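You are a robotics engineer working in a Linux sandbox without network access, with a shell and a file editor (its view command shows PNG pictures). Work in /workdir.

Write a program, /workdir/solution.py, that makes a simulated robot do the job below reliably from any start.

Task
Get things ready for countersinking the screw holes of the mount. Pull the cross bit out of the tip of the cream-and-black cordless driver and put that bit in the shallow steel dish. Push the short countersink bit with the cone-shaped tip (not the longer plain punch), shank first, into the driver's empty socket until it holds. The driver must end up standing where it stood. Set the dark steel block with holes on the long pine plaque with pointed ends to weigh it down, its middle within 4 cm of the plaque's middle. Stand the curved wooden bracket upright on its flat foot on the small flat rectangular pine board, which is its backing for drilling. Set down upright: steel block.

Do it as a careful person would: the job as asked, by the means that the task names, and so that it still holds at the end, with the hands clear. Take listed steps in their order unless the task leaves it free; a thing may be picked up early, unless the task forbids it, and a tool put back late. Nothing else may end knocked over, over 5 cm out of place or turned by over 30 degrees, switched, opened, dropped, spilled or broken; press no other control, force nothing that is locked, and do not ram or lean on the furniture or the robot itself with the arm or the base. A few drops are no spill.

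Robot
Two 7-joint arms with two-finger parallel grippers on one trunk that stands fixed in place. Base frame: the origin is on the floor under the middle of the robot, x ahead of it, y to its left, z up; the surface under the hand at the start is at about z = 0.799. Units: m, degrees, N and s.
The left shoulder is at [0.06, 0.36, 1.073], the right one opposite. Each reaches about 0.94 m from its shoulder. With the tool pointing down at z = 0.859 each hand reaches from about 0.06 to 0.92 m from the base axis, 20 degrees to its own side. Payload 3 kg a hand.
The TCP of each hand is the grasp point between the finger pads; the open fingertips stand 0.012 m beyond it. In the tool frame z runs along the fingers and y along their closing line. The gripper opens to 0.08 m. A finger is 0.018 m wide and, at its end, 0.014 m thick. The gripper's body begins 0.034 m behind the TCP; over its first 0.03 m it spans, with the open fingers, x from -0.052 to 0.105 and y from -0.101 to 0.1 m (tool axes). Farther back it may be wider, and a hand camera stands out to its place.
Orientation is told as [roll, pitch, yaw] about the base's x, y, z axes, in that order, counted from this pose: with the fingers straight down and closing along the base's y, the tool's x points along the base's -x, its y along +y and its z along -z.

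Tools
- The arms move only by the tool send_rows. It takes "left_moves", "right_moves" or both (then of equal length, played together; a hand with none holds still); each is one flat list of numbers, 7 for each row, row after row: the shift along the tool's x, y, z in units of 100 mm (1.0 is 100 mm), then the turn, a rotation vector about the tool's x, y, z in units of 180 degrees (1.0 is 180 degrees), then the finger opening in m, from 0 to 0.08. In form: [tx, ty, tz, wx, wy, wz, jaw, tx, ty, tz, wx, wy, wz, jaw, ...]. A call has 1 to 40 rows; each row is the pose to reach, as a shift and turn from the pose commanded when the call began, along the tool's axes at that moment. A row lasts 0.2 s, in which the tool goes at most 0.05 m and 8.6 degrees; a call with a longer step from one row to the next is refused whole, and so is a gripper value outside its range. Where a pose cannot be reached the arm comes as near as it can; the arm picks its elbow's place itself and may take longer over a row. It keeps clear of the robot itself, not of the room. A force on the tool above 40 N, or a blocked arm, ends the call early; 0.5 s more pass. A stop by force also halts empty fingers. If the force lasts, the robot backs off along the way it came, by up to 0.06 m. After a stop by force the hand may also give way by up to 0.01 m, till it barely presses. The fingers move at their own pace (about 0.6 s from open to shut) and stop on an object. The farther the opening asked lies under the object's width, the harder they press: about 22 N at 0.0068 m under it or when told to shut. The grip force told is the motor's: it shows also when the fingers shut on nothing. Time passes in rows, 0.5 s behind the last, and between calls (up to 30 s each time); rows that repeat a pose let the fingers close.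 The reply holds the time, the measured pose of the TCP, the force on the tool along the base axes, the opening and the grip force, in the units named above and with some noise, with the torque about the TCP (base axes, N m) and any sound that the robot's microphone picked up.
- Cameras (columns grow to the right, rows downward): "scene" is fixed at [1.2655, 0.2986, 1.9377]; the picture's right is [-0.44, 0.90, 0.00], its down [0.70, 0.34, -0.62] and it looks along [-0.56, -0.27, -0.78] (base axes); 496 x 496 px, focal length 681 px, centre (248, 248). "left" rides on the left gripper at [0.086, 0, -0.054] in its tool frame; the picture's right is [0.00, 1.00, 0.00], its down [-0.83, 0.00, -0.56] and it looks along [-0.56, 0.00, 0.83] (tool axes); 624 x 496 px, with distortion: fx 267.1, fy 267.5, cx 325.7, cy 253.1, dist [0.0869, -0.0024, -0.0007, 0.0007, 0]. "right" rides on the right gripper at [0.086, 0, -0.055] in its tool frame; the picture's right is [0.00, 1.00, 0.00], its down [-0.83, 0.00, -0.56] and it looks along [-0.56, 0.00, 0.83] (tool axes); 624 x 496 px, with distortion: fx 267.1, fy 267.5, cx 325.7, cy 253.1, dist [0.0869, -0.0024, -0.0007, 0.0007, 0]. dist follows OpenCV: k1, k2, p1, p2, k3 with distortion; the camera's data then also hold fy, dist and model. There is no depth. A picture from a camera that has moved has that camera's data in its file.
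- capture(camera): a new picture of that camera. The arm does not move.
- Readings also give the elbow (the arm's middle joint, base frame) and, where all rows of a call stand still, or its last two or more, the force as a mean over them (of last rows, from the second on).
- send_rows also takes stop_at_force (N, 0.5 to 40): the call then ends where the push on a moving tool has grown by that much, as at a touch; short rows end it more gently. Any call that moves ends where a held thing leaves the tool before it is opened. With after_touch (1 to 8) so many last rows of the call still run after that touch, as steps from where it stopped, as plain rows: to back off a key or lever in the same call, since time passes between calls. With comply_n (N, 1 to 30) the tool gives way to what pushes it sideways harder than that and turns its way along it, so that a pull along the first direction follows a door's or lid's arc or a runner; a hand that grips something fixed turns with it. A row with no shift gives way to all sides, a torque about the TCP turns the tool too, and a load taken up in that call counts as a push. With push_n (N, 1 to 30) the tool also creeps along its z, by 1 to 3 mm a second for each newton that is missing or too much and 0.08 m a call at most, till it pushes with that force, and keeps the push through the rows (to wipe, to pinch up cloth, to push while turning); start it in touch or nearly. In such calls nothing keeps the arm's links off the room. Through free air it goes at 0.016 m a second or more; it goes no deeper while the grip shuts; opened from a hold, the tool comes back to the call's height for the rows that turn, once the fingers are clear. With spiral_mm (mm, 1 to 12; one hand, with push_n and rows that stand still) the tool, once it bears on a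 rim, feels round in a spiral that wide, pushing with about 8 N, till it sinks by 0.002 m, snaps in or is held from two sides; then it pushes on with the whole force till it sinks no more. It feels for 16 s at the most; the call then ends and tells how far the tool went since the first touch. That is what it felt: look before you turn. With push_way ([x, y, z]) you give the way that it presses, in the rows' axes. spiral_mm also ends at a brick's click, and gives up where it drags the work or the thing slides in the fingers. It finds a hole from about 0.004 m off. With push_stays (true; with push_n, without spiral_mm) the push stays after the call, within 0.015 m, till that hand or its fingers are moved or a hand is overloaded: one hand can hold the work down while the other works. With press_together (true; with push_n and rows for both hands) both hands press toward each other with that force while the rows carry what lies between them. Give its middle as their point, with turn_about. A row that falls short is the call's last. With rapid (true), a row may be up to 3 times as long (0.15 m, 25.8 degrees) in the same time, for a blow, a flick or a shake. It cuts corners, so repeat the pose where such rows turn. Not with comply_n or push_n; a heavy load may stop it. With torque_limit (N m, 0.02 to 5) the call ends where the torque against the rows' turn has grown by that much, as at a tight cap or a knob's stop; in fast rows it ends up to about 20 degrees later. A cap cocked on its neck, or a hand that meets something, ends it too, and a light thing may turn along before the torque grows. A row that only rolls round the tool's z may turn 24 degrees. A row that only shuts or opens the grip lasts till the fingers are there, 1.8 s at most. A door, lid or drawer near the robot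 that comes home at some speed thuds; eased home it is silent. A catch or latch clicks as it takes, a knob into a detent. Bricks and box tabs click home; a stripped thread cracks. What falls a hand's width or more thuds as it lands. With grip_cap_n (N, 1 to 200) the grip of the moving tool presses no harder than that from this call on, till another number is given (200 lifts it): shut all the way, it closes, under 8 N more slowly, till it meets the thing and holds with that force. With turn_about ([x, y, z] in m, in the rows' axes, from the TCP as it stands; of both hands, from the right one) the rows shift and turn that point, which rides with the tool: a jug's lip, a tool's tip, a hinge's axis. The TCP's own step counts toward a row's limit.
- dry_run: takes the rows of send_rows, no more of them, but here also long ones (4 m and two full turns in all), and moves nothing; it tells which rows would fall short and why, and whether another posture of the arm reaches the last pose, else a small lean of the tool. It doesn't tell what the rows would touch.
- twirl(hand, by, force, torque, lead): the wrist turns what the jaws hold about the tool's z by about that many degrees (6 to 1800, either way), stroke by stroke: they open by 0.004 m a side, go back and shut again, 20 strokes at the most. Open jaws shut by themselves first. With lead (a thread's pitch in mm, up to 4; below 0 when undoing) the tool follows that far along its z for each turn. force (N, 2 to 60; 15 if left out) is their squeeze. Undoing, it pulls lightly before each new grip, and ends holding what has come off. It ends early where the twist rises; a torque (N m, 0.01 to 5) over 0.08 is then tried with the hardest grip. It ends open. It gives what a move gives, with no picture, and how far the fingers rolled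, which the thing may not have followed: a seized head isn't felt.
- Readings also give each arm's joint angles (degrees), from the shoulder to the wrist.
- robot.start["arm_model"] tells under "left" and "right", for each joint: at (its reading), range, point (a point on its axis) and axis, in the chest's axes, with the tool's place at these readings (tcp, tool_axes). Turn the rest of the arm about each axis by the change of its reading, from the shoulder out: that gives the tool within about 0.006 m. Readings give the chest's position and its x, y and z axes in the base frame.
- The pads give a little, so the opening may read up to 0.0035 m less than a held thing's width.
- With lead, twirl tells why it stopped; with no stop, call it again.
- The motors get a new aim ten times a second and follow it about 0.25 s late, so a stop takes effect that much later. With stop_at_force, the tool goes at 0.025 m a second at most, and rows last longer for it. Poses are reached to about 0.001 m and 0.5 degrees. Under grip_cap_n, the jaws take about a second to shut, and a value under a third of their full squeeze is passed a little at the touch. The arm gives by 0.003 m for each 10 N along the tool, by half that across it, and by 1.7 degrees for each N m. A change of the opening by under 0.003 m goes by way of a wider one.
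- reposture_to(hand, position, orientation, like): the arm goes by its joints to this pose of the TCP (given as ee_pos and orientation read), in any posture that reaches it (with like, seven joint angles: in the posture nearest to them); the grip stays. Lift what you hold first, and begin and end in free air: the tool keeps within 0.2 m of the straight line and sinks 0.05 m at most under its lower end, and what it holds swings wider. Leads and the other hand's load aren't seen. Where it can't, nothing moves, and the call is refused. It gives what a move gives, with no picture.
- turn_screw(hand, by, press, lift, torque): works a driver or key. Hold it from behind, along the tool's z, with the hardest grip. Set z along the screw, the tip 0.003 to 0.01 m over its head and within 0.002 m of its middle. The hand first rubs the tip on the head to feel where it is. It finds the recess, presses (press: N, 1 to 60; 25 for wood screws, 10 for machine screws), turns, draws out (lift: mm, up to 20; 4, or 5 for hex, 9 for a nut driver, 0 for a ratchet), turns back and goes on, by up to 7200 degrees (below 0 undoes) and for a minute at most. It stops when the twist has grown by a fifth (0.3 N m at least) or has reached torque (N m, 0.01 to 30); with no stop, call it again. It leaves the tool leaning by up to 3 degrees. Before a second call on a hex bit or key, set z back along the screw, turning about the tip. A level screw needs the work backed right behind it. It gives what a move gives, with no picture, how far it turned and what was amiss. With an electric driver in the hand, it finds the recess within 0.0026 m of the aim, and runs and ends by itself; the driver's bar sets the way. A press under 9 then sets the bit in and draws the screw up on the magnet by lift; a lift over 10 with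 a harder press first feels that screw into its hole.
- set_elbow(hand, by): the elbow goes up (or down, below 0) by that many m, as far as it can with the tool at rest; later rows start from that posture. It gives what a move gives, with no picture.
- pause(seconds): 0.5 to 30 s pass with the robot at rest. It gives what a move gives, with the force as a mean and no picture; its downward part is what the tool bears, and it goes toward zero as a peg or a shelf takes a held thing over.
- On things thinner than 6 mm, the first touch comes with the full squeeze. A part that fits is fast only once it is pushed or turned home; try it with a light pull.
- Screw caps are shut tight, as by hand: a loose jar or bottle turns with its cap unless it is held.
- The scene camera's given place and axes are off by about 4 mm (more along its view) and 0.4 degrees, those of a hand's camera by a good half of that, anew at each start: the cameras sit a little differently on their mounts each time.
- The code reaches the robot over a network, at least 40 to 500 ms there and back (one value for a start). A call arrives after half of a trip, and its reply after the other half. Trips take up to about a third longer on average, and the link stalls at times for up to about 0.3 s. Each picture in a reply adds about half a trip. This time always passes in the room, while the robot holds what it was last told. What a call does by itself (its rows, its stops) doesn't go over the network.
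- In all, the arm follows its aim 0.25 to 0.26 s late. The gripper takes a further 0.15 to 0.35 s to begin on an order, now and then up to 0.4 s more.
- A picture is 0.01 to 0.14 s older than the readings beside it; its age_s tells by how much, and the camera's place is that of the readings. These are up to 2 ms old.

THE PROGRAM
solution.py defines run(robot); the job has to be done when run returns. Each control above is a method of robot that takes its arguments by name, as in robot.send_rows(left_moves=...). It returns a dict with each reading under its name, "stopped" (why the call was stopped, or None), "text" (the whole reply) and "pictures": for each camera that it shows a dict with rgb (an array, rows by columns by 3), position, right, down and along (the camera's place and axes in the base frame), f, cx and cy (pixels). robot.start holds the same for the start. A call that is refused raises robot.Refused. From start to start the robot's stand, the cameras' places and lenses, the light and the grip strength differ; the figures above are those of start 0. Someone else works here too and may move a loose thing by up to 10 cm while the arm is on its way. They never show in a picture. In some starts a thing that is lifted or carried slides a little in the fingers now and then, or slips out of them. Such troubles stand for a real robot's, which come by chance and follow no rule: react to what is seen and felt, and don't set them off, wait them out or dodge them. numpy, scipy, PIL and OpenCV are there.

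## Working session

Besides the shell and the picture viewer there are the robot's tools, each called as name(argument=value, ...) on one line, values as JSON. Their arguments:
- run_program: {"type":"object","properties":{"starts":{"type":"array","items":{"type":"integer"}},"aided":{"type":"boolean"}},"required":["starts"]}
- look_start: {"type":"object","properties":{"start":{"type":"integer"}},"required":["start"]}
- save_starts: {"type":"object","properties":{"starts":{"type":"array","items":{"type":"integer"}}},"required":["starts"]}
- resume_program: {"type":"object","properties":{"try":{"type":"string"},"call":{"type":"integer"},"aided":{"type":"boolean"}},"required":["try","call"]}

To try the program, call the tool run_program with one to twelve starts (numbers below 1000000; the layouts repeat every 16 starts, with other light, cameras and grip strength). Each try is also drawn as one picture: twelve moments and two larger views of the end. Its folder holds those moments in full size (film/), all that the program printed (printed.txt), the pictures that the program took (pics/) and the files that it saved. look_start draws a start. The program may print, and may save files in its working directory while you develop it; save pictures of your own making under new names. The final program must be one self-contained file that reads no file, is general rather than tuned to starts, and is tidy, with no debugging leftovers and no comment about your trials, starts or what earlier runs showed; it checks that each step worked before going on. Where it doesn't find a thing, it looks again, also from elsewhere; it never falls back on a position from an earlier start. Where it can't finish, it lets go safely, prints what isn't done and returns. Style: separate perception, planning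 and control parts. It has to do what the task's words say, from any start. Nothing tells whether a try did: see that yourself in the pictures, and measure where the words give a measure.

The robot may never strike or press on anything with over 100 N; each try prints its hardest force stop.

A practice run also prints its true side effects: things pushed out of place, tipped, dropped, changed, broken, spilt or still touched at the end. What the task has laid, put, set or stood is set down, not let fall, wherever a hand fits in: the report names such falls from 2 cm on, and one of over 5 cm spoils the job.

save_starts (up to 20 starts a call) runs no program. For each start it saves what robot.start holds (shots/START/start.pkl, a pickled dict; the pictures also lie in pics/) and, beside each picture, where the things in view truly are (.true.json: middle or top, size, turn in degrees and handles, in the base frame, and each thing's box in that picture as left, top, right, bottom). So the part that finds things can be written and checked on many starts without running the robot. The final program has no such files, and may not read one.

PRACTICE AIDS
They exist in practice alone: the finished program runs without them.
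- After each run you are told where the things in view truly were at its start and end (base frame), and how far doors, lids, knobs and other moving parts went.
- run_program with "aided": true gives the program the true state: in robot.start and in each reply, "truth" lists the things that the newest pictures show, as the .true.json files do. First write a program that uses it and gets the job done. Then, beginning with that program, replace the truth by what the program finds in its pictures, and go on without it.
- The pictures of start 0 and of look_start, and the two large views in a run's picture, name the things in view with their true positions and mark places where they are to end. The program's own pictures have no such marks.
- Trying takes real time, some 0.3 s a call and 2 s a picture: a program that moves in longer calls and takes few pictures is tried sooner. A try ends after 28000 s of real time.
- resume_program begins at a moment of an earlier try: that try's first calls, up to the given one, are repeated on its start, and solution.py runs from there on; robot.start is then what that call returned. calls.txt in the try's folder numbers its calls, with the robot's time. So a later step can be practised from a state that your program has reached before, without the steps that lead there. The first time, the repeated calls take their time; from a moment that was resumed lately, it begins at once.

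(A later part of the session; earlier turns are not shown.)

```bash
cd /workdir && ls && ls src dv && cat src/a_head.py src/b_view.py src/c_things.py
```

```text
__pycache__
aided1.py
devlib.py
devlib2.py
dv
geo2.pkl
pics
runs
shots
solution.py
src
start0
tools
view
dv:
cal.py
draw.py
g2.py
geo.py
old.py
t1.py

src:
a_head.py
b_view.py
c_things.py
"""Get things ready for countersinking: swap the driver's bit, weigh the plaque down, stand the bracket on its board.

The file has four parts: perception (shapes matched against the hand cameras' pictures), planning (postures and
free space), control (moves of one arm) and the job (the steps, each with its check and its retries).
"""
import warnings
from dataclasses import dataclass, field

import cv2
import numpy as np
from scipy.spatial.transform import Rotation

UP = np.array([0.0, 0.0, 1.0])
TOOL_DOWN = np.diag([-1.0, 1.0, -1.0])
TABLE_Z = 0.799
MAT_Z = TABLE_Z + 0.003
FINGERTIP = 0.012


def unit(vector):
    return vector / np.linalg.norm(vector, axis=-1, keepdims=True)


def heading(azimuth):
    """The level unit vector at this azimuth."""
    angle = np.radians(azimuth)
    return np.array([np.cos(angle), np.sin(angle), 0.0])


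def azimuth_of(vector):
    return float(np.degrees(np.arctan2(vector[1], vector[0])))


def turn(axis, degrees):
    return Rotation.from_rotvec(np.radians(degrees) * np.asarray(axis, float)).as_matrix()


def wrap(angle, period=360.0):
    return (angle + period / 2) % period - period / 2


def angle_between(first, second):
    return np.degrees(Rotation.from_matrix(first.T @ second).magnitude())


def grid(*axes):
    """All combinations of the values along the axes, one to a row."""
    return np.stack(np.meshgrid(*axes, indexing="ij"), -1).reshape(-1, len(axes))


# ======================================================================================================================
# Perception
# ======================================================================================================================

def sigmoid(value):
    return 0.5 + 0.5 * np.tanh(value / 2)


def log_colour(rgb):
    """Lightness, redness and blueness as logarithms, so that shade changes the first alone."""
    red, green, blue = np.log(np.float32(rgb) + 10).transpose(2, 0, 1)
    return np.dstack([(red + green + blue) / 3, red - green, blue - green])


class View:
    """A picture with its camera. It projects points and tells which edges and colours lie there."""

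    def __init__(self, picture, origin, opening=None):
        self.axes = np.array([picture["right"], picture["down"], picture["along"]], np.float32)
        self.origin = np.array(origin, np.float32)
        self.focal = (picture["f"], picture.get("fy", picture["f"]))
        self.centre = (picture["cx"], picture["cy"])
        self.lens = tuple(picture.get("dist", (0, 0, 0, 0))[:4])
        self.rgb = np.ascontiguousarray(picture["rgb"], np.uint8)
        self.clear = np.ones(self.rgb.shape[:2], np.float32)
        if opening is not None:
            self._mask_fingers(opening)
        self._layers = {}

    def _mask_fingers(self, opening):
        gap = int(max(0.0, opening / 2 - 0.008) * self.focal[0] / 0.1)
        top, middle = int(self.centre[1] + 0.27 * self.focal[1]), int(self.centre[0])
        self.clear[top:, :middle - gap] = self.clear[top:, middle + gap:] = 0

    def local(self, points):
        return (np.asarray(points, np.float32) - self.origin) @ self.axes.T

    def pixels(self, local):
        """Columns and rows of points given in the camera's axes."""
        depth = np.maximum(local[..., 2], 1e-4)
        x, y = np.clip(local[..., 0] / depth, -2, 2), np.clip(local[..., 1] / depth, -2, 2)
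        k1, k2, p1, p2 = self.lens
        square = x * x + y * y
        gain = 1 + square * (k1 + k2 * square) + 2 * (p1 * y + p2 * x)
        return (self.focal[0] * (x * gain + p2 * square) + self.centre[0],
                self.focal[1] * (y * gain + p1 * square) + self.centre[1])

    def scale(self, point):
        """Pixels to the metre at this point."""
        return self.focal[0] / max(float(np.linalg.norm(point - self.origin)), 0.02)

    def sample(self, name, blur, local):
        """A layer's values at the points, with a last channel that is 1 where the picture shows them."""
        blur = 2 ** (round(2 * np.log2(max(blur, 0.5))) / 2)
        if (name, blur) not in self._layers:
            layer = cv2.GaussianBlur(self._layer(name), (0, 0), blur)
            self._layers[name, blur] = np.dstack([layer, np.ones_like(self.clear)]) * self.clear[..., None]
        columns, rows = self.pixels(local)
        return cv2.remap(self._layers[name, blur], columns.astype(np.float32), rows.astype(np.float32),
                         cv2.INTER_LINEAR)

    def _layer(self, name):
        if name not in self._layers:
            self._layers[name] = getattr(self, "_" + name)().astype(np.float32)
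        return self._layers[name]

    def _colour(self):
        return log_colour(cv2.GaussianBlur(np.float32(self.rgb), (0, 0), 0.7))

    def _solid(self):
        """Whatever is not the teal mat or one of the lines printed on it."""
        redness = cv2.morphologyEx(self._layer("colour")[..., 1], cv2.MORPH_OPEN, np.ones((3, 3)))
        return sigmoid((redness + 0.42) / 0.06)

    def _mat(self):
        return 1 - self._layer("solid")

    def _dark(self):
        return self._layer("solid") * sigmoid((np.log(88) - self._layer("colour")[..., 0]) / 0.12)

    def _pale(self):
        lightness, redness, _ = self._layer("colour").transpose(2, 0, 1)
        return sigmoid((redness + 0.25) / 0.05) * sigmoid((lightness - np.log(75)) / 0.12)

    def _steel(self):
        return sigmoid((self._layer("colour")[..., 2] + 0.06) / 0.04)

    def _spot(self):
        """Small things whose hue differs from what lies round them."""
        change = self._layer("colour") - log_colour(cv2.medianBlur(self.rgb, 41))
        return sigmoid((np.hypot(change[..., 1], change[..., 2]) - 0.22) / 0.06)

    def _plain(self):
        return 1 - self._layer("spot")

    def _edges(self, knee=0.07):
        """The edges' strength, saturated, times the cosine and sine of twice their normals' angle."""
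        colour = self._layer("colour") * np.float32([1.0, 1.3, 1.0])
        dx, dy = (cv2.Scharr(colour, -1, *order) / 32 for order in ((1, 0), (0, 1)))
        xx, yy, xy = (dx * dx).sum(2), (dy * dy).sum(2), (dx * dy).sum(2)
        return np.dstack([xx - yy, 2 * xy]) / (xx + yy + knee ** 2)[..., None]

    def _outlines(self):
        """The edges without the mat's print."""
        return self._layer("edges") * cv2.dilate(self._layer("solid"), np.ones((5, 5)))[..., None]


@dataclass
class Patch:
    """Points that should show a colour layer: the share of them that is enough, and what its lack costs at most."""
    layer: str
    points: np.ndarray
    enough: float = 0.8
    weight: float = 0.8


@dataclass
class Shape:
    """Edge samples and colour patches of a thing, in its own axes.

    A row of edges holds a point, its tangent, the normals of the two faces that meet there (it shows if either is
    turned to the camera) and a radius (not zero for the outline of a round part whose axis the point is on).
    """
    edges: np.ndarray
    patches: list = field(default_factory=list)
    period: float = 360.0
    layer: str = "outlines"

    def __post_init__(self):
        self.edges = np.array(self.edges)
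        x, y, _, along_x, along_y = self.edges[:, :5].T
        radius, lengthwise = self.edges[:, 12], abs(along_x) + 1e-6 >= abs(along_y)
        side = np.where(radius, 4 + (radius > 0), np.where(lengthwise, y > y.mean(), 2 + (x > x.mean())))
        self.sides = np.float32(side[:, None] == np.unique(side))


def line(start, end, spacing, faces=np.zeros(6), radii=(0.0, 0.0)):
    start, end = np.asarray(start, float), np.asarray(end, float)
    count = max(1, round(np.linalg.norm(end - start) / spacing))
    return [[*(start + share * (end - start)), *unit(end - start), *faces, radii[0] + share * (radii[1] - radii[0])]
            for share in (np.arange(count) + 0.5) / count]


def circle(centre, radius, count, wall=False):
    """A level circle; on a wall, only the half that is turned to the camera shows."""
    return [[*(centre + radius * heading(angle)), *heading(angle + 90), *np.tile(heading(angle), 2) * wall, 0.0]
            for angle in np.arange(count) * 360 / count]


def prism(corners, depth, spacing, side_edges=True):
    """The edges of a flat polygon drawn out along depth; its corners run anticlockwise about that direction."""
    corners, depth = np.asarray(corners, float), np.asarray(depth, float)
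    sides = unit(np.cross(np.roll(corners, -1, 0) - corners, depth))
    edges = []
    for index, corner in enumerate(corners):
        following = corners[(index + 1) % len(corners)]
        edges += line(corner, following, spacing, np.r_[sides[index], -unit(depth)])
        edges += line(corner + depth, following + depth, spacing, np.r_[sides[index], unit(depth)])
        if side_edges and sides[index] @ sides[index - 1] < 0.3:
            edges += line(corner, corner + depth, spacing, np.r_[sides[index], sides[index - 1]])
    return edges


def lathe(profile, spacing):
    """The outline of an upright round part from its (height, radius) pairs."""
    return [row for (low, first), (high, second) in zip(profile, profile[1:]) if high - low > abs(first - second)
            for side in (1, -1) for row in line(low * UP, high * UP, spacing, radii=(side * first, side * second))]


def match(shape, views, places, axes, tolerance, stride=1):
    """How well the shape fits the views, from 0 to 1, at each of the places with these axes.

    Edges count side by side, so that a fit along one side alone is worth little; each patch then scales the result.
    """
    edges, sides = np.float32(shape.edges[::stride]), shape.sides[::stride]
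    point, tangent, first, second = (edges[:, index:index + 3] for index in (0, 3, 6, 9))
    support, seen, expected = np.zeros((3, len(places), sides.shape[1]))
    colour, colour_seen = np.zeros((2, len(shape.patches), len(places)))
    for view in views:
        blur = tolerance * view.scale(places.mean(0))
        into = np.float32(np.swapaxes(view.axes @ axes, -1, -2))
        origin = view.local(places)[:, None]
        local, along = origin + point @ into, tangent @ into
        if edges[:, 12].any():
            local += edges[:, 12:] * unit(np.cross(along, local))
        facing = (((first @ into) * local).sum(-1) <= 0) | (((second @ into) * local).sum(-1) <= 0)
        du = along[..., 0] * local[..., 2] - along[..., 2] * local[..., 0]
        dv = along[..., 1] * local[..., 2] - along[..., 2] * local[..., 1]
        cosine, sine, shown = view.sample(shape.layer, blur, local).transpose(2, 0, 1)
        support += facing * (cosine * (dv * dv - du * du) - 2 * sine * du * dv) / (du * du + dv * dv + 1e-12) @ sides
        seen += facing * shown @ sides
        expected = np.maximum(expected, facing @ sides)
        for index, patch in enumerate(shape.patches):
            value, shown = view.sample(patch.layer, blur, origin + np.float32(patch.points) @ into).mean(1).T
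            colour[index] += value
            colour_seen[index] += shown
    by_side = np.maximum(support, 0) / np.maximum(seen, 0.7 * expected + 1e-6)
    weights = np.sqrt(expected)
    score = np.exp((weights * np.log(by_side + 0.05)).sum(1) / (weights.sum(1) + 1e-6)) - 0.05
    for patch, share in zip(shape.patches, colour / np.maximum(colour_seen, 0.3)):
        score *= 1 - patch.weight * np.maximum(1 - share / patch.enough, 0)
    return score


def climb(score, start, steps, rounds):
    """Hill climbing: score(trials, fineness) rates rows of parameters; the steps halve from round to round."""
    best, offsets = np.array(start, float), grid(*[(0, -step, step) if step else (0,) for step in steps])
    for fineness in 0.5 ** np.arange(rounds):
        for _ in range(6):
            trials = best + fineness * offsets
            scores = score(trials, fineness)
            best = trials[scores.argmax()]
            if scores.argmax() == 0:
                break
    return best, float(scores.max())


@dataclass(eq=False)
class Kind:
    """A kind of thing: its shape, its box, the height it stands at, and how finely and strictly it is sought."""
    name: str
    shape: Shape
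    size: tuple
    floor: float
    step: float
    least: float


@dataclass
class Sighting:
    """Where a thing was seen: the middle of its underside and the azimuth of its x axis."""
    kind: Kind
    place: np.ndarray
    yaw: float
    score: float

    @property
    def axes(self):
        return turn(UP, self.yaw)


def millimetres(*rows):
    return np.array(rows, float) / 1000


def rectangle(length, width):
    return np.array([(1, 1, 0), (-1, 1, 0), (-1, -1, 0), (1, -1, 0)]) * (length / 2, width / 2, 0)


def mat_around(length, width):
    """Things that stand on the mat are likelier than look-alikes of wood on the wooden bench."""
    corners = rectangle(length + 0.024, width + 0.024)
    return Patch("mat", np.r_[corners, (corners + np.roll(corners, 1, 0)) / 2], enough=0.5, weight=0.35)


def plaque_shape():
    corners = millimetres((212, 0, 0), (130, 68, 0), (-130, 68, 0), (-212, 0, 0), (-130, -68, 0), (130, -68, 0))
    face = Patch("pale", grid(np.linspace(-0.15, 0.15, 5), (-0.035, 0.035), (0.019,)))
    return Shape(prism(corners, 0.015 * UP, 0.012, side_edges=False), [face], 180)


def board_shape():
    face = Patch("pale", grid((-0.045, 0, 0.045), (-0.028, 0.028), (0.019,)))
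    return Shape(prism(rectangle(0.11, 0.075), 0.019 * UP, 0.008, side_edges=False),
                 [face, mat_around(0.11, 0.075)], 180)


def block_shape():
    body = np.r_[grid(np.arange(-2, 3) * 0.0143, (0,), (0.051,)), grid((-0.03, 0, 0.03), (0,), (0.01, 0.025))]
    return Shape(prism(rectangle(0.076, 0.0254), 0.051 * UP, 0.006), [Patch("dark", body, enough=0.7)], 180)


def bracket_shape():
    profile = millimetres((-35, 0), (35, 0), (34, 19), (20, 26), (14, 37), (15, 48), (21, 57), (31, 62), (30, 71),
                          (3, 72), (-4, 66), (-7, 55), (-5, 38), (-10, 25), (-18, 17), (-33, 10))
    inside = millimetres((-26, 0, 6), (-8, 0, 12), (26, 0, 12), (4, 0, 30), (4, 0, 50), (8, 0, 66), (22, 0, 66))
    return Shape(prism(np.insert(profile, 1, 0.0094, 1), (0, -0.0188, 0), 0.006),
                 [Patch("solid", inside), Patch("pale", inside, enough=0.5), mat_around(0.07, 0.0188)])


def dish_shape():
    floor = Patch("steel", grid((-0.018, 0.018), (-0.018, 0.018), (0.003,)))
    return Shape(circle(0.016 * UP, 0.052, 40) + circle(0.003 * UP, 0.038, 20), [floor], 0)


def driver_shape():
    body = millimetres((3, 18.8), (103, 18.5), (123, 19.8), (140, 20.5), (164, 20.5), (185, 12))
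    edges = lathe(body, 0.007) + lathe(millimetres((187, 7.5), (210, 7.5)), 0.006)
    edges += circle(0.103 * UP, 0.0185, 16, wall=True) + circle(0 * UP, 0.0185, 16, wall=True)
    return Shape(edges, [Patch("dark", np.outer((0.01, 0.02, 0.06, 0.07, 0.08), UP), enough=0.6),
                         Patch("pale", np.outer((0.155, 0.165, 0.175), UP), enough=0.6)], 0)


def bit_shape(profile):
    """A bit lying on its side, its tip towards x, from its (distance from the middle, radius) pairs."""
    outline = np.insert(np.r_[profile[::-1], profile * (1, -1)], 2, 0.0032, 1)
    edges = [row for start, end in zip(outline, outline[1:]) for row in line(start, end, 0.002)]
    beyond, height = profile[-1, 0] + np.array([0.005, 0.009]), (0.0032,)
    return Shape(edges, [Patch("spot", grid(np.linspace(-0.021, 0.019, 8), (-0.001, 0.001), height)),
                         Patch("plain", grid(np.linspace(-0.018, 0.018, 4), (-0.008, 0.008), height), enough=0.7),
                         Patch("plain", grid(beyond, (-0.002, 0, 0.002), height), enough=0.6),
                         Patch("plain", grid(-beyond, (-0.002, 0, 0.002), height), enough=0.6)], layer="edges")


COUNTERSINK_PROFILE = millimetres((-24, 3.5), (-15, 3.5), (-13, 2.4), (-11, 3.5), (5, 3.5), (6.5, 2.4), (12, 2.4),
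                                  (13.5, 3.2), (20, 3.2), (24.6, 0.3))
CROSS_PROFILE = millimetres((-25, 3.5), (3, 3.5), (4, 3), (20, 3), (25, 0.8))

PLAQUE = Kind("pine plaque", plaque_shape(), (0.42, 0.136, 0.019), MAT_Z, 0.010, 0.3)
BOARD = Kind("pine board", board_shape(), (0.11, 0.075, 0.019), MAT_Z, 0.006, 0.3)
BLOCK = Kind("steel block", block_shape(), (0.076, 0.0254, 0.051), MAT_Z, 0.005, 0.3)
BRACKET = Kind("wooden bracket", bracket_shape(), (0.07, 0.0188, 0.072), MAT_Z, 0.004, 0.3)
DISH = Kind("steel dish", dish_shape(), (0.104, 0.104, 0.016), TABLE_Z, 0.005, 0.3)
DRIVER = Kind("cordless driver", driver_shape(), (0.045, 0.045, 0.245), MAT_Z, 0.004, 0.3)
COUNTERSINK = Kind("countersink bit", bit_shape(COUNTERSINK_PROFILE), (0.048, 0.007, 0.007), MAT_Z, 0.003, 0.2)
CROSS_BIT = Kind("cross bit", bit_shape(CROSS_PROFILE), (0.05, 0.007, 0.007), MAT_Z, 0.003, 0.2)
BENCH = ((0.30, 0.92), (-0.55, 0.50))


def upright(yaws):
    return Rotation.from_euler("z", np.reshape(yaws, (-1, 1)), degrees=True).as_matrix()


def rate(kind, views, poses, floor, tolerance, stride=1):
    """The match of a thing standing at each row of x, y and yaw."""
    scores = []
    for part in np.array_split(poses, len(poses) // 6000 + 1):
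        places = np.insert(part[:, :2], 2, floor, 1)
        axes = upright(part[:1, 2])[0] if np.ptp(part[:, 2]) == 0 else upright(part[:, 2])
        scores.append(match(kind.shape, views, places, axes, tolerance, stride))
    return np.concatenate(scores)


def refine(kind, views, pose, floor):
    yaw_step = np.degrees(kind.step / kind.size[0]) if kind.shape.period else 0
    best, score = climb(lambda poses, fineness: rate(kind, views, poses, floor, 0.4 * kind.step * fineness),
                        pose, (kind.step / 2, kind.step / 2, yaw_step), 4)
    return Sighting(kind, np.array([*best[:2], floor]), float(wrap(best[2])), score)


def candidates(kind, views, near=None, reach=0.13, floor=None, count=8):
    """The best fits of a thing within reach of a point, or on the whole bench, the best one first."""
    floor = kind.floor if floor is None else floor
    spans = BENCH if near is None else [(middle - reach, middle + reach) for middle in near[:2]]
    spots = grid(*[np.arange(*span, kind.step) for span in spans])
    patch = kind.shape.patches[0]
    middle = np.insert(spots, 2, floor + patch.points[:, 2].mean(), 1)
    likely = [view.sample(patch.layer, 1, view.local(part)[None])[0, :, 0] for view in views
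              for part in np.array_split(middle, 8)]
    spots = spots[np.concatenate(likely).reshape(len(views), -1).max(0) > 0.35]
    if not len(spots):
        return []
    turns = int(np.ceil(np.radians(kind.shape.period) * kind.size[0] / (3.2 * kind.step)))
    yaws = np.linspace(0, kind.shape.period, max(turns, 1), endpoint=False)
    poses = np.concatenate([np.insert(spots, 2, yaw, 1) for yaw in yaws])
    rough = np.concatenate([rate(kind, views, part, floor, 0.6 * kind.step, 5) for part in np.split(poses, len(yaws))])
    poses = poses[np.argsort(-rough)[:4000]]
    poses = poses[np.argsort(-rate(kind, views, poses, floor, 0.5 * kind.step))]
    found = []
    while len(poses) and len(found) < count:
        found.append(refine(kind, views, poses[0], floor))
        apart = np.linalg.norm(poses[:, :2] - poses[0, :2], axis=1) > 3 * kind.step
        poses = poses[apart | (abs(wrap(poses[:, 2] - poses[0, 2], kind.shape.period or 360)) > 45)]
    return sorted(found, key=lambda sighting: -sighting.score)


def camera_mount(picture, position, axes, opening):
    """Where the hand camera truly sits in the tool's axes, from where it sees the open fingers."""
    ends = millimetres((9.5, 9.4, -6.1), (9.5, 9.4, 9), (9.5, 14.4, -6.1), (9.5, 14.4, 9), (9.5, 2, 9), (9.5, 14.4, 9),
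                       (9.5, 1, -6.1), (9.5, 8.4, -6.1), (9.5, 8.4, -6.1), (9.5, 17.8, -21.1), (9.5, 8.4, -6.1),
                       (-8, 8.4, -6.1)) + (0, opening / 2, 0)
    edges = [row for side in (1, -1) for start, end in (ends * (1, side, 1)).reshape(-1, 2, 3)
             for row in line(start, end, 0.0015)]
    fingers, view = Shape(edges, layer="edges"), View(picture, picture["position"])

    def score(shifts, fineness):
        return match(fingers, [view], position + shifts @ axes.T, axes, 0.0007 * fineness)

    shifts = grid(*[np.arange(-0.008, 0.0081, 0.001)] * 3)
    shift, fit = climb(score, shifts[score(shifts, 1).argmax()], [0.0006] * 3, 4)
    return (view.origin - position) @ axes - shift * (fit > 0.45)
```

```bash
cd /workdir && cat devlib.py devlib2.py aided1.py
```

```text
import numpy as np, cv2, pickle
from scipy.spatial.transform import Rotation as Rot
R0=np.diag([-1.,1,-1])
UP=np.array([0,0,1.])
def unit(v): v=np.asarray(v,float); return v/np.linalg.norm(v)
def rot(axis,deg): return Rot.from_rotvec(unit(axis)*np.radians(deg)).as_matrix()
def from_rpy(o): return Rot.from_euler('xyz',o,degrees=True).as_matrix()@R0
def to_rpy(R): return Rot.from_matrix(R@R0.T).as_euler('xyz',degrees=True)
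def tool(yaw,tilt=0):
    """tilt>0: fingers point away from the camera side (camera low); <0 camera on top"""
    return rot(UP,yaw)@rot([0,1,0],-tilt)@R0
class Rig:
    def __init__(s,robot):
        s.robot=robot; s.last=robot.start; s.jaw={h:min(0.08,robot.start[h+'_opening']) for h in('left','right')}
        s.shots=[]
    def pose(s,h): return np.array(s.last[h+'_ee_pos']),from_rpy(s.last[h+'_orientation'])
    def call(s,name,**k):
        r=getattr(s.robot,name)(**k)
        if 'left_ee_pos' in r: s.last=r
        return r
    def rows(s,h,p,R,jaw,step=0.04,turn=8):
        p0,Ra=s.pose(h)
        d=Ra.T@(np.asarray(p)-p0); w=Rot.from_matrix(Ra.T@R).as_rotvec()
        n=int(max(1,np.ceil(np.linalg.norm(d)/step),np.ceil(np.degrees(np.linalg.norm(w))/turn)))
        return [[*(d*10*i/n),*(w/np.pi*i/n),jaw] for i in range(1,n+1)]
    def move(s,h,p=None,R=None,jaw=None,step=0.04,turn=8,hold=0,**k):
        p0,Ra=s.pose(h)
        p=p0 if p is None else p; R=Ra if R is None else R
        if jaw is not None: s.jaw[h]=jaw
        rows=s.rows(h,p,R,s.jaw[h],step,turn); rows+= [rows[-1]]*hold
        r=s.call('send_rows',**{h+'_moves':[float(x) for row in rows for x in row]},**k)
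        p1,R1=s.pose(h)
        print(h,'t',r['time_s'],'at',p1,'err',np.round((p1-p)*1000,1),round(np.degrees(Rot.from_matrix(R1.T@R).magnitude()),2),'F',r[h+'_force'],'open',r[h+'_opening'],r[h+'_grasp_force'],'q',r[h+'_joint angles'],'stop',r['stopped'],list(r.get('pictures',{})))
        return r
    def shift(s,h,d,jaw=None,step=0.04,hold=0,**k):
        if jaw is not None: s.jaw[h]=jaw
        _,Ra=s.pose(h); d=Ra.T@np.asarray(d,float)
        n=int(max(1,np.ceil(np.linalg.norm(d)/step)))
        rows=[[*(d*10*i/n),0,0,0,s.jaw[h]] for i in range(1,n+1)]; rows+=[rows[-1]]*hold
        r=s.call('send_rows',**{h+'_moves':[float(x) for row in rows for x in row]},**k)
        o='left' if h=='right' else 'right'
        print(h,'t',r['time_s'],'at',r[h+'_ee_pos'],r[h+'_orientation'],'F',r[h+'_force'],'M',r[h+'_moment'],'open',r[h+'_opening'],r[h+'_grasp_force'],'otherF',r[o+'_force'],'stop',(r['stopped'] or '')[:30],extra(r))
        return r
    def snap(s,cam):
        r=s.call('capture',camera=cam)
        s.shots.append(r)
        return r
def extra(r):
    return [l for l in r['text'].split('\n') if not l.startswith(('left_','right_','time_s','chest','left joints','right joints','stopped'))]
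def truth(r,name):
    for t in r['truth']:
        if t['name']==name and 'centre' in t: return t

class Kin:
    def __init__(s,start,h):
        m=start['arm_model'][h]
        s.at=np.array(m['at']); s.rng=np.array(m['range']); s.pt=np.array(m['point']); s.ax=np.array([unit(a) for a in m['axis']])
        s.tcp=np.array(m['tcp']); s.R=np.array(m['tool_axes']).T
        s.org=np.array(start['chest position'])
    def fk(s,q):
        R=np.eye(3); t=np.zeros(3); P=[];A=[]
        for i in range(7):
            P.append(R@s.pt[i]+t+s.org); A.append(R@s.ax[i])
            Ri=cv2.Rodrigues(s.ax[i]*np.radians(q[i]-s.at[i]))[0]
            t=t+R@(s.pt[i]-Ri@s.pt[i]); R=R@Ri
        return R@s.tcp+t+s.org,R@s.R,np.array(P),np.array(A)
    def ik(s,p,R,q0,it=150):
        q=np.array(q0,float); mid=s.rng.mean(1); half=np.ptp(s.rng,axis=1)/2
        for k in range(it):
            p1,R1,P,A=s.fk(q)
            e=np.r_[p-p1,0.3*cv2.Rodrigues(R@R1.T)[0].ravel()]
            J=np.vstack([np.cross(A,p1-P).T,0.3*A.T])
            Ji=J.T@np.linalg.inv(J@J.T+1e-3*np.eye(6))
            u=(q-mid)/half
            dq=Ji@e+(np.eye(7)-np.linalg.pinv(J)@J)@(-0.3*u**5)
            dq=np.degrees(dq); dq*=min(1,12/np.abs(dq).max())
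            q=np.clip(q+dq,s.rng[:,0]+1,s.rng[:,1]-1)
        return q,np.linalg.norm(e)
def side(az,down=0): return tool(az+180,-(90-down))
def hdir(az): return np.array([np.cos(np.radians(az)),np.sin(np.radians(az)),0])
def repost(g,h,p,R,like=None):
    k=dict(hand=h,position=[float(x) for x in p],orientation=[float(x) for x in to_rpy(R)])
    if like is not None: k['like']=[float(x) for x in like]
    r=g.call('reposture_to',**k)
    print('repost',h,r['time_s'],r[h+'_ee_pos'],r[h+'_joint angles'],r['stopped'],extra(r))
def tr(g,names,cam='scene'):
    r=g.snap(cam)
    for n in names: print('   ',truth(r,n))
from devlib import *
import warnings; warnings.simplefilter('ignore')
np.set_printoptions(precision=4,suppress=True,linewidth=200)
class A:
    def __init__(s,G,h):
        s.G=G; s.h=h; s.kin=Kin(G.robot.start,h); s.aim=s.pose(); s.jaw=0.08 if s.get('opening')>0.075 else (0 if s.get('grasp_force')>5 else s.get('opening'))
    def get(s,k): return s.G.last[s.h+'_'+k]
    def pose(s): return np.array(s.get('ee_pos')),from_rpy(s.get('orientation'))
    def send(s,poses,**k):
        p0,R0_=s.aim; rows=[]
        for p,R in poses: rows+=[*(R0_.T@(p-p0)*10),*(Rot.from_matrix(R0_.T@R).as_rotvec()/np.pi),s.jaw]
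        r=s.G.call('send_rows',**{s.h+'_moves':[float(x) for x in rows]},**k)
        p,R=s.pose()
        ok=np.linalg.norm(p-poses[-1][0])<0.004 and Rot.from_matrix(R.T@poses[-1][1]).magnitude()<0.03 and not r['stopped']
        s.aim=poses[-1] if ok else (p,R)
        if not ok or extra(r): print('   !',s.h,r['time_s'],p,(p-poses[-1][0]),(r['stopped'] or '')[:110],extra(r),s.get('joint angles'))
        return r
    def go(s,p=None,R=None,jaw=None,step=0.035,turn=7,hold=0,**k):
        p0,Ra=s.aim; p=p0 if p is None else np.array(p,float); R=Ra if R is None else R
        if jaw is not None: s.jaw=jaw
        w=Rot.from_matrix(Ra.T@R).as_rotvec()
        n=int(max(1,np.ceil(np.linalg.norm(p-p0)/step),np.ceil(np.degrees(np.linalg.norm(w))/turn)))
        poses=[(p0+(p-p0)*i/n,Ra@Rot.from_rotvec(w*i/n).as_matrix()) for i in range(1,n+1)]
        return s.send(poses+[poses[-1]]*hold,**k)
    def by(s,d,**k): return s.go(s.aim[0]+d,**k)
    def fine(s,p,R=None,**k):
        s.go(p,R,**k); es=[]
        for i in range(4):
            e=p-s.pose()[0]; es.append(float(round(np.linalg.norm(e)*1000,1)))
            if np.linalg.norm(e)<0.0004: break
            s.by(0.7*e)
        print('   fine',es)
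    def grip(s,jaw,**k): return s.go(jaw=jaw,hold=1,**k)
    def repost(s,p,R,seed):
        q,e=s.kin.ik(p,R,seed)
        r=s.G.call('reposture_to',hand=s.h,position=[float(x) for x in p],orientation=[float(x) for x in to_rpy(R)],like=[float(x) for x in q])
        s.aim=(np.array(p),R)
        print('   repost',s.h,q.round(0),s.get('joint angles'),r['stopped'],extra(r))
def _repost(s,p,R,seed):
    p=np.array(p,float)
    q1,e=s.kin.ik(p,R,seed); q0=np.array(s.get('joint angles')); p0=s.pose()[0]
    n=int(max(1,np.ceil(np.abs(q1-q0).max()/55)))
    for i in range(1,n+1):
        q=q0+(q1-q0)*i/n; pi=p0+(p-p0)*i/n; Ri=R
        if i<n:
            for k in range(20):
                pk,Ri,P,Ax=s.kin.fk(q); J=np.cross(Ax,pk-P).T
                q=np.clip(q+np.degrees(J.T@np.linalg.solve(J@J.T+1e-3*np.eye(3),pi-pk))*0.5,s.kin.rng[:,0]+5,s.kin.rng[:,1]-5)
            pi,Ri,_,_=s.kin.fk(q)
        r=s.G.call('reposture_to',hand=s.h,position=[float(x) for x in pi],orientation=[float(x) for x in to_rpy(Ri)],like=[float(x) for x in q])
    s.aim=(p,R)
    print('   repost',n,s.h,q.round(0),s.get('joint angles'),r['stopped'],extra(r))
A.repost=_repost
import sys; sys.path.insert(0,'/workdir')
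from devlib2 import *
def run(robot):
    G=Rig(robot); L=A(G,'left'); Rr=A(G,'right'); known={}
    def note(r,tag):
        for t in r.get('truth',[]):
            if 'centre' in t: known[t['name']]=t
    def look(cam,name,tag=''):
        old=known.get(name); r=G.snap(cam); t=truth(r,name)
        if t is None and cam!='scene': r=G.snap('scene'); t=truth(r,name)
        note(r,tag)
        if t is None: print('NOT SEEN',name); t=old
        print(tag,G.last['time_s'],name,t['centre'],t.get('yaw'),t.get('tilt'),'MOVED' if old and tag.startswith('pre') and np.linalg.norm(np.array(old['centre'])-t['centre'])>0.004 else '')
        return np.array(t['centre']),t
    def inhand(a,name,tag):
        c,t=look(a.h,name,'  '); p,R=a.pose(); print('     HELD',tag,name,(R.T@(c-p)*1000).round(1),a.get('opening'),a.get('grasp_force'))
        return R.T@(c-p)
    note(robot.start,'')
    def hold(a,az,seed):
        D=np.array(known['cordless driver']['centre']); H=side(az)
        D[2]=0.925
        a.repost(D-hdir(az)*0.14+UP*0.2,H,seed)
        a.go(D-hdir(az)*0.12+UP*0.06)
        D,_=look(a.h,'cordless driver','pre1'); D[2]=0.925
        a.go(D-hdir(az)*0.06)
        D,_=look(a.h,'cordless driver','pre2'); D[2]=0.925
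        a.fine(D); a.grip(0); return D
    def unhold(a,az):
        a.grip(0.08); a.by(-hdir(az)*0.1); a.by(-hdir(az)*0.04+UP*0.2)
    D=np.array(known['cordless driver']['centre'])
    R=tool(30,55)
    Rr.repost([*(D-hdir(30)*0.08)[:2],1.12],R,[-39,29,59,131,2,-24,-30]); Rr.go(jaw=0.03)
    D=hold(L,-65,[-1,68,54,79,127,27,-4])
    D[2]=1.033; Rr.go(D-R[:,2]*0.04); Rr.fine(D); Rr.grip(0); Rr.by(UP*0.03,step=0.005)
    inhand(Rr,'cross bit','pulled')
    unhold(L,-65)
    P=np.array(known['steel dish']['centre'])
    Rr.go([P[0]-0.02,P[1],1.06]); inhand(Rr,'cross bit','carry')
    Rr.repost([P[0],P[1],0.93],tool(30,-25),[3,48,0,82,1,80,-28]); inhand(Rr,'cross bit','turned')
    P,_=look('right','steel dish','pre')
    Rr.go([P[0],P[1],0.825]); Rr.by(-UP*0.02,stop_at_force=3); Rr.grip(0.02); Rr.by(UP*0.1); look('right','cross bit','laid')
    Rr.go([0.55,-0.35,1.15],tool(0,0),jaw=0.08)
    B=np.array(known['countersink bit']['centre']); a=hdir(106); T=tool(-74,0)
    L.repost(B+UP*0.32,T,[10,40,20,80,-15,62,-47])
    B,_=look('left','countersink bit','pre0')
    L.go(B+UP*0.06,jaw=0.03); B,t=look('left','countersink bit','pre1')
    a=hdir(t['yaw']+5); T=tool(t['yaw']+5-180,0)
    L.go(B+UP*0.06,T); L.fine(B+a*0.005+UP*0.016); look('left','countersink bit','pre2')
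    L.by(-UP*0.012,stop_at_force=2,step=0.002); L.grip(0); inhand(L,'countersink bit','grip')
    L.by(UP*0.03,step=0.01); inhand(L,'countersink bit','lift1')
    L.by(UP*0.29); inhand(L,'countersink bit','lift2')
    D=np.array(known['cordless driver']['centre']); I=side(-90)
    L.repost(np.array([D[0],D[1]+0.12,1.13]),I,[11,64,30,70,87,54,44]); inhand(L,'countersink bit','turned')
    D=hold(Rr,60,[-43,50,53,115,100,46,16])
    S,_=look('right','driver socket','sock'); o=inhand(L,'countersink bit','before')
    if np.linalg.norm(o)<0.03:
        L.go(S+UP*0.06-I@o); L.fine(S+UP*0.041-I@o); G.snap('right'); G.snap('left')
        r=L.go(hold=2,push_n=12,spiral_mm=3,push_way=[-1,0,0]); inhand(L,'countersink bit','in')
        L.grip(0.03)
    L.by(hdir(90)*0.1,jaw=0.08); unhold(Rr,60)
    Rr.repost(np.array([0.5,-0.35,1.2]),tool(0,0),Rr.kin.at)
    L.by(UP*0.13)
    for name,goal,gz in(('steel setup block','pine plaque',0.835),('wooden bracket','pine blank',0.856)):
        B=np.array(known[name]['centre']); yaw=known[name]['yaw']
        if name[0]=='s': L.repost(np.array([B[0]-0.05,B[1],1.15]),tool(yaw,0),[10,40,20,80,-15,62,-47])
        L.go([B[0],B[1],1.0],tool(yaw,0),jaw=0.05); B,t=look('left',name,'pre0')
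        L.go([B[0],B[1],0.91],tool(t['yaw'],0)); B,t=look('left',name,'pre1')
        L.go([B[0],B[1],0.91],tool(t['yaw'],0)); L.go([B[0],B[1],gz]); look('left',name,'pre2')
        L.grip(0); inhand(L,name,'grip'); L.by(UP*0.04,step=0.015); inhand(L,name,'lift'); print('     F',L.get('force'),L.get('moment'))
        P=np.array(known[goal]['centre']); L.go([P[0],P[1],gz+0.04],tool(0,0),step=0.025); o=inhand(L,name,'carry')
        P,_=look('left',goal,'pre'); L.go([P[0],P[1],gz+0.04]); L.by(-UP*0.03,stop_at_force=4); L.grip(0.05); L.by(UP*0.12); look('left',name,'set')
    G.snap('scene')
_run=run
def run(robot):
    import contextlib,traceback
    with open('log.txt','w') as f, contextlib.redirect_stdout(f):
        try: _run(robot)
        except Exception: traceback.print_exc(file=f)
```

```bash
cd /workdir && cat dv/t1.py dv/geo.py dv/draw.py dv/old.py dv/g2.py; ls runs shots tools; cat solution.py | head -60
```

```text
import sys,time,pickle; sys.path.insert(0,'/workdir/dv')
from old import shift
from geo import from_rpy
exec(''.join(open(f'/workdir/src/{n}.py').read() for n in('a_head','b_view','c_things')))
TR={PLAQUE:(0.588,0.049,93),BOARD:(0.45,0.15,90),BLOCK:(0.652,0.218,-55),BRACKET:(0.733,0.217,11),DISH:(0.67,-0.33,0),DRIVER:(0.7,-0.17,0),COUNTERSINK:(0.722,0.058,106)}
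def report(k,c,s):
    t=np.array(TR[k]); t[:2]+=shift(s)[:2]
    good=[x for x in c if np.linalg.norm(x.place[:2]-t[:2])<0.008 and (not k.shape.period or abs(wrap(x.yaw-t[2],180 if k is COUNTERSINK else k.shape.period))<12)]
    bad=[x for x in c if x not in good] if 0 else [x for x in c if not any(x is g for g in good) and (np.linalg.norm(x.place[:2]-t[:2])>0.015 or k is BRACKET)]
    g=good[0] if good else None
    return (f'{g.score:.2f}/{np.linalg.norm(g.place[:2]-t[:2])*1000:.1f}' if g else '  --    ')+(f' ({bad[0].score:.2f})' if bad else '       ')+('!' if bad and (not g or bad[0].score>g.score) else ' ')
if __name__=='__main__':
  print([k.name for k in TR])
  for s in map(int,sys.argv[1:]):
    st=pickle.load(open(f'/workdir/shots/{s}/start.pkl','rb')); V=[]
    for h in('left','right'):
        p=np.array(st[h+'_ee_pos']); R=from_rpy(st[h+'_orientation']); pic=st['pictures'][h]
        V.append(View(pic,p+R@camera_mount(pic,p,R,0.08),0.08))
    out=[];T=[]
    for k in TR:
        t=time.time(); out.append(report(k,candidates(k,V),s)); T.append(round(time.time()-t,1))
    print(f'{s:2d}','|'.join(out),T,flush=True)
import sys; sys.path.insert(0,'/workdir')
from devlib import *
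def proj(pic,P,off=np.zeros(3)):
    A=np.array([pic['right'],pic['down'],pic['along']]); c=(P-np.array(pic['position'])-off)@A.T
    x,y=c[...,0]/c[...,2],c[...,1]/c[...,2]; k1,k2,p1,p2,_=pic['dist']; r=x*x+y*y; g=1+k1*r+k2*r*r
    return pic['f']*(x*g+2*p1*x*y+p2*(r+2*x*x))+pic['cx'],pic['fy']*(y*g+p1*(r+2*y*y)+2*p2*x*y)+pic['cy']
def rect(pic,o,a,b,ra,rb,ppm,off=np.zeros(3),grid=5,gain=1):
    s=np.arange(ra[0],ra[1],1/ppm); t=np.arange(rb[1],rb[0],-1/ppm)
    P=np.array(o)+(s[None,:,None]*np.array(a)+t[:,None,None]*np.array(b))/1000
    u,v=proj(pic,P,off); im=cv2.remap(pic['rgb'],u.astype(np.float32),v.astype(np.float32),cv2.INTER_CUBIC)
    im=np.clip(im.astype(float)*gain,0,255).astype(np.uint8)
    for x in range(int(np.ceil(ra[0]/grid))*grid,ra[1],grid):
        for y in range(int(np.ceil(rb[0]/grid))*grid,rb[1],grid):
            cv2.circle(im,(int(round((x-ra[0])*ppm)),int(round((rb[1]-y)*ppm))),1,(255,0,0) if x and y else (255,255,0),-1)
        if x%(2*grid)==0: cv2.putText(im,str(x),(int((x-ra[0])*ppm)-8,12),0,0.4,(255,255,255),1)
    for y in range(int(np.ceil(rb[0]/grid))*grid,rb[1],grid):
        if y%(2*grid)==0: cv2.putText(im,str(y),(0,int((rb[1]-y)*ppm)+4),0,0.4,(255,255,255),1)
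    return im
def sheet(ims,out,cols):
    h=max(i.shape[0] for i in ims); w=max(i.shape[1] for i in ims); M=np.zeros((h*((len(ims)+cols-1)//cols),w*cols,3),np.uint8)
    for k,i in enumerate(ims): M[k//cols*h:k//cols*h+i.shape[0],k%cols*w:k%cols*w+i.shape[1]]=i
    cv2.imwrite(out,M[...,::-1])
import numpy as np,cv2
def draw(im,view,sh,place,axes,col,z=1):
    e=sh.edges; loc=view.local(place+e[:,:3]@axes.T); A=(view.axes@axes).T; al=e[:,3:6]@A
    c=np.cross(al,loc); loc=loc+e[:,12:]*c/np.linalg.norm(c,axis=1,keepdims=True)
    f=(((e[:,6:9]@A)*loc).sum(-1)<=0)|(((e[:,9:12]@A)*loc).sum(-1)<=0)
    u,v=view.pixels(loc[f])
    for a,b in zip(u,v): cv2.circle(im,(int((a+.5)*z),int((b+.5)*z)),1,col,-1)
import sys; sys.path.insert(0,'/workdir/dv')
import json,glob,cv2,numpy as np,pickle
def load(f):
    p=json.load(open(f[:-4]+'.json')); p['rgb']=cv2.imread(f)[...,::-1].copy(); return p
SH={0:(0,0),1:(-.05,.05),2:(-.05,0)}
def shift(s):
    t=json.load(open(f'/workdir/shots/{s%16}/pics/000_scene.true.json'))['things']
    c=[x for x in t if x['name']=='pine plaque'][0]['centre']; return np.array([round(c[0]-0.588,2),round(c[1]-0.049,2),0])
import sys; sys.path.insert(0,'/workdir/dv')
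from cal import *
from geo import rect,sheet
G=np.array([0.0095,0.0094,0.0144,0.0090,-0.0061,0.0094,-0.008])
d=pickle.load(open('/workdir/geo2.pkl','rb')); st=d['start']; M={}
for h in('left','right'):
    p=np.array(st[h+'_ee_pos']); R=from_rpy(st[h+'_orientation']); pic=st['pictures'][h]
    o,s=cal(View(pic),p,R,0.08,G); M[h]=R.T@(np.array(pic['position'])-p)-o
def off(k):
    p,R=d[k]['pose']; return p+R@M[d[k]['hand']]-d[k]['pic']['position']
def rc(k,*a,**kw): return rect(d[k]['pic'],*a,off=off(k),**kw)
runs:
002_start0
003_start0
004_start0
005_start0
006_start0
007_start0
008_start0
009_start0
010_start0
010_start1
011_start0
012_start1
012_start10
012_start11
012_start12
012_start2
012_start3
012_start4
012_start5
012_start6
012_start7
012_start8
012_start9
013_start12
014_start12
015_start2
016_start2

shots:
0
1
10
11
12
13
14
15
2
3
4
5
6
7
8
9

tools:
iktest.py
mont.py
summ.py
import sys; sys.path.insert(0,'/workdir')
from devlib2 import *
import contextlib,io
np.set_printoptions(precision=1,suppress=True,linewidth=200)
def run(robot):
    G=Rig(robot); L=A(G,'left')
    def rel(r):
        p,R=L.pose(); return (np.array(r['pictures']['left']['position'])-p-R@[0.0858,0,-0.054])*1000
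    p0=L.pose()[0]
    for d in([0,0,0],[-0.01,0,0],[-0.01,0,0],[-0.03,0,0],[-0.05,0,0],[0,0.02,0],[0,0.05,0],[0,0,-0.1],[0.1,-0.07,0.1]):
        L.by(np.array(d)); r=G.snap('left'); a=rel(r); e=(L.pose()[0]-L.aim[0])*1000
        G.call('pause',seconds=1); b=rel(r); r=G.snap('left'); c=rel(r)
        print(d,a,b,c,'ee-aim',e,(L.pose()[0]-L.aim[0])*1000,'fk-ee',(L.kin.fk(L.get('joint angles'))[0]-L.pose()[0])*1000)
    print(G.last['text'])
```

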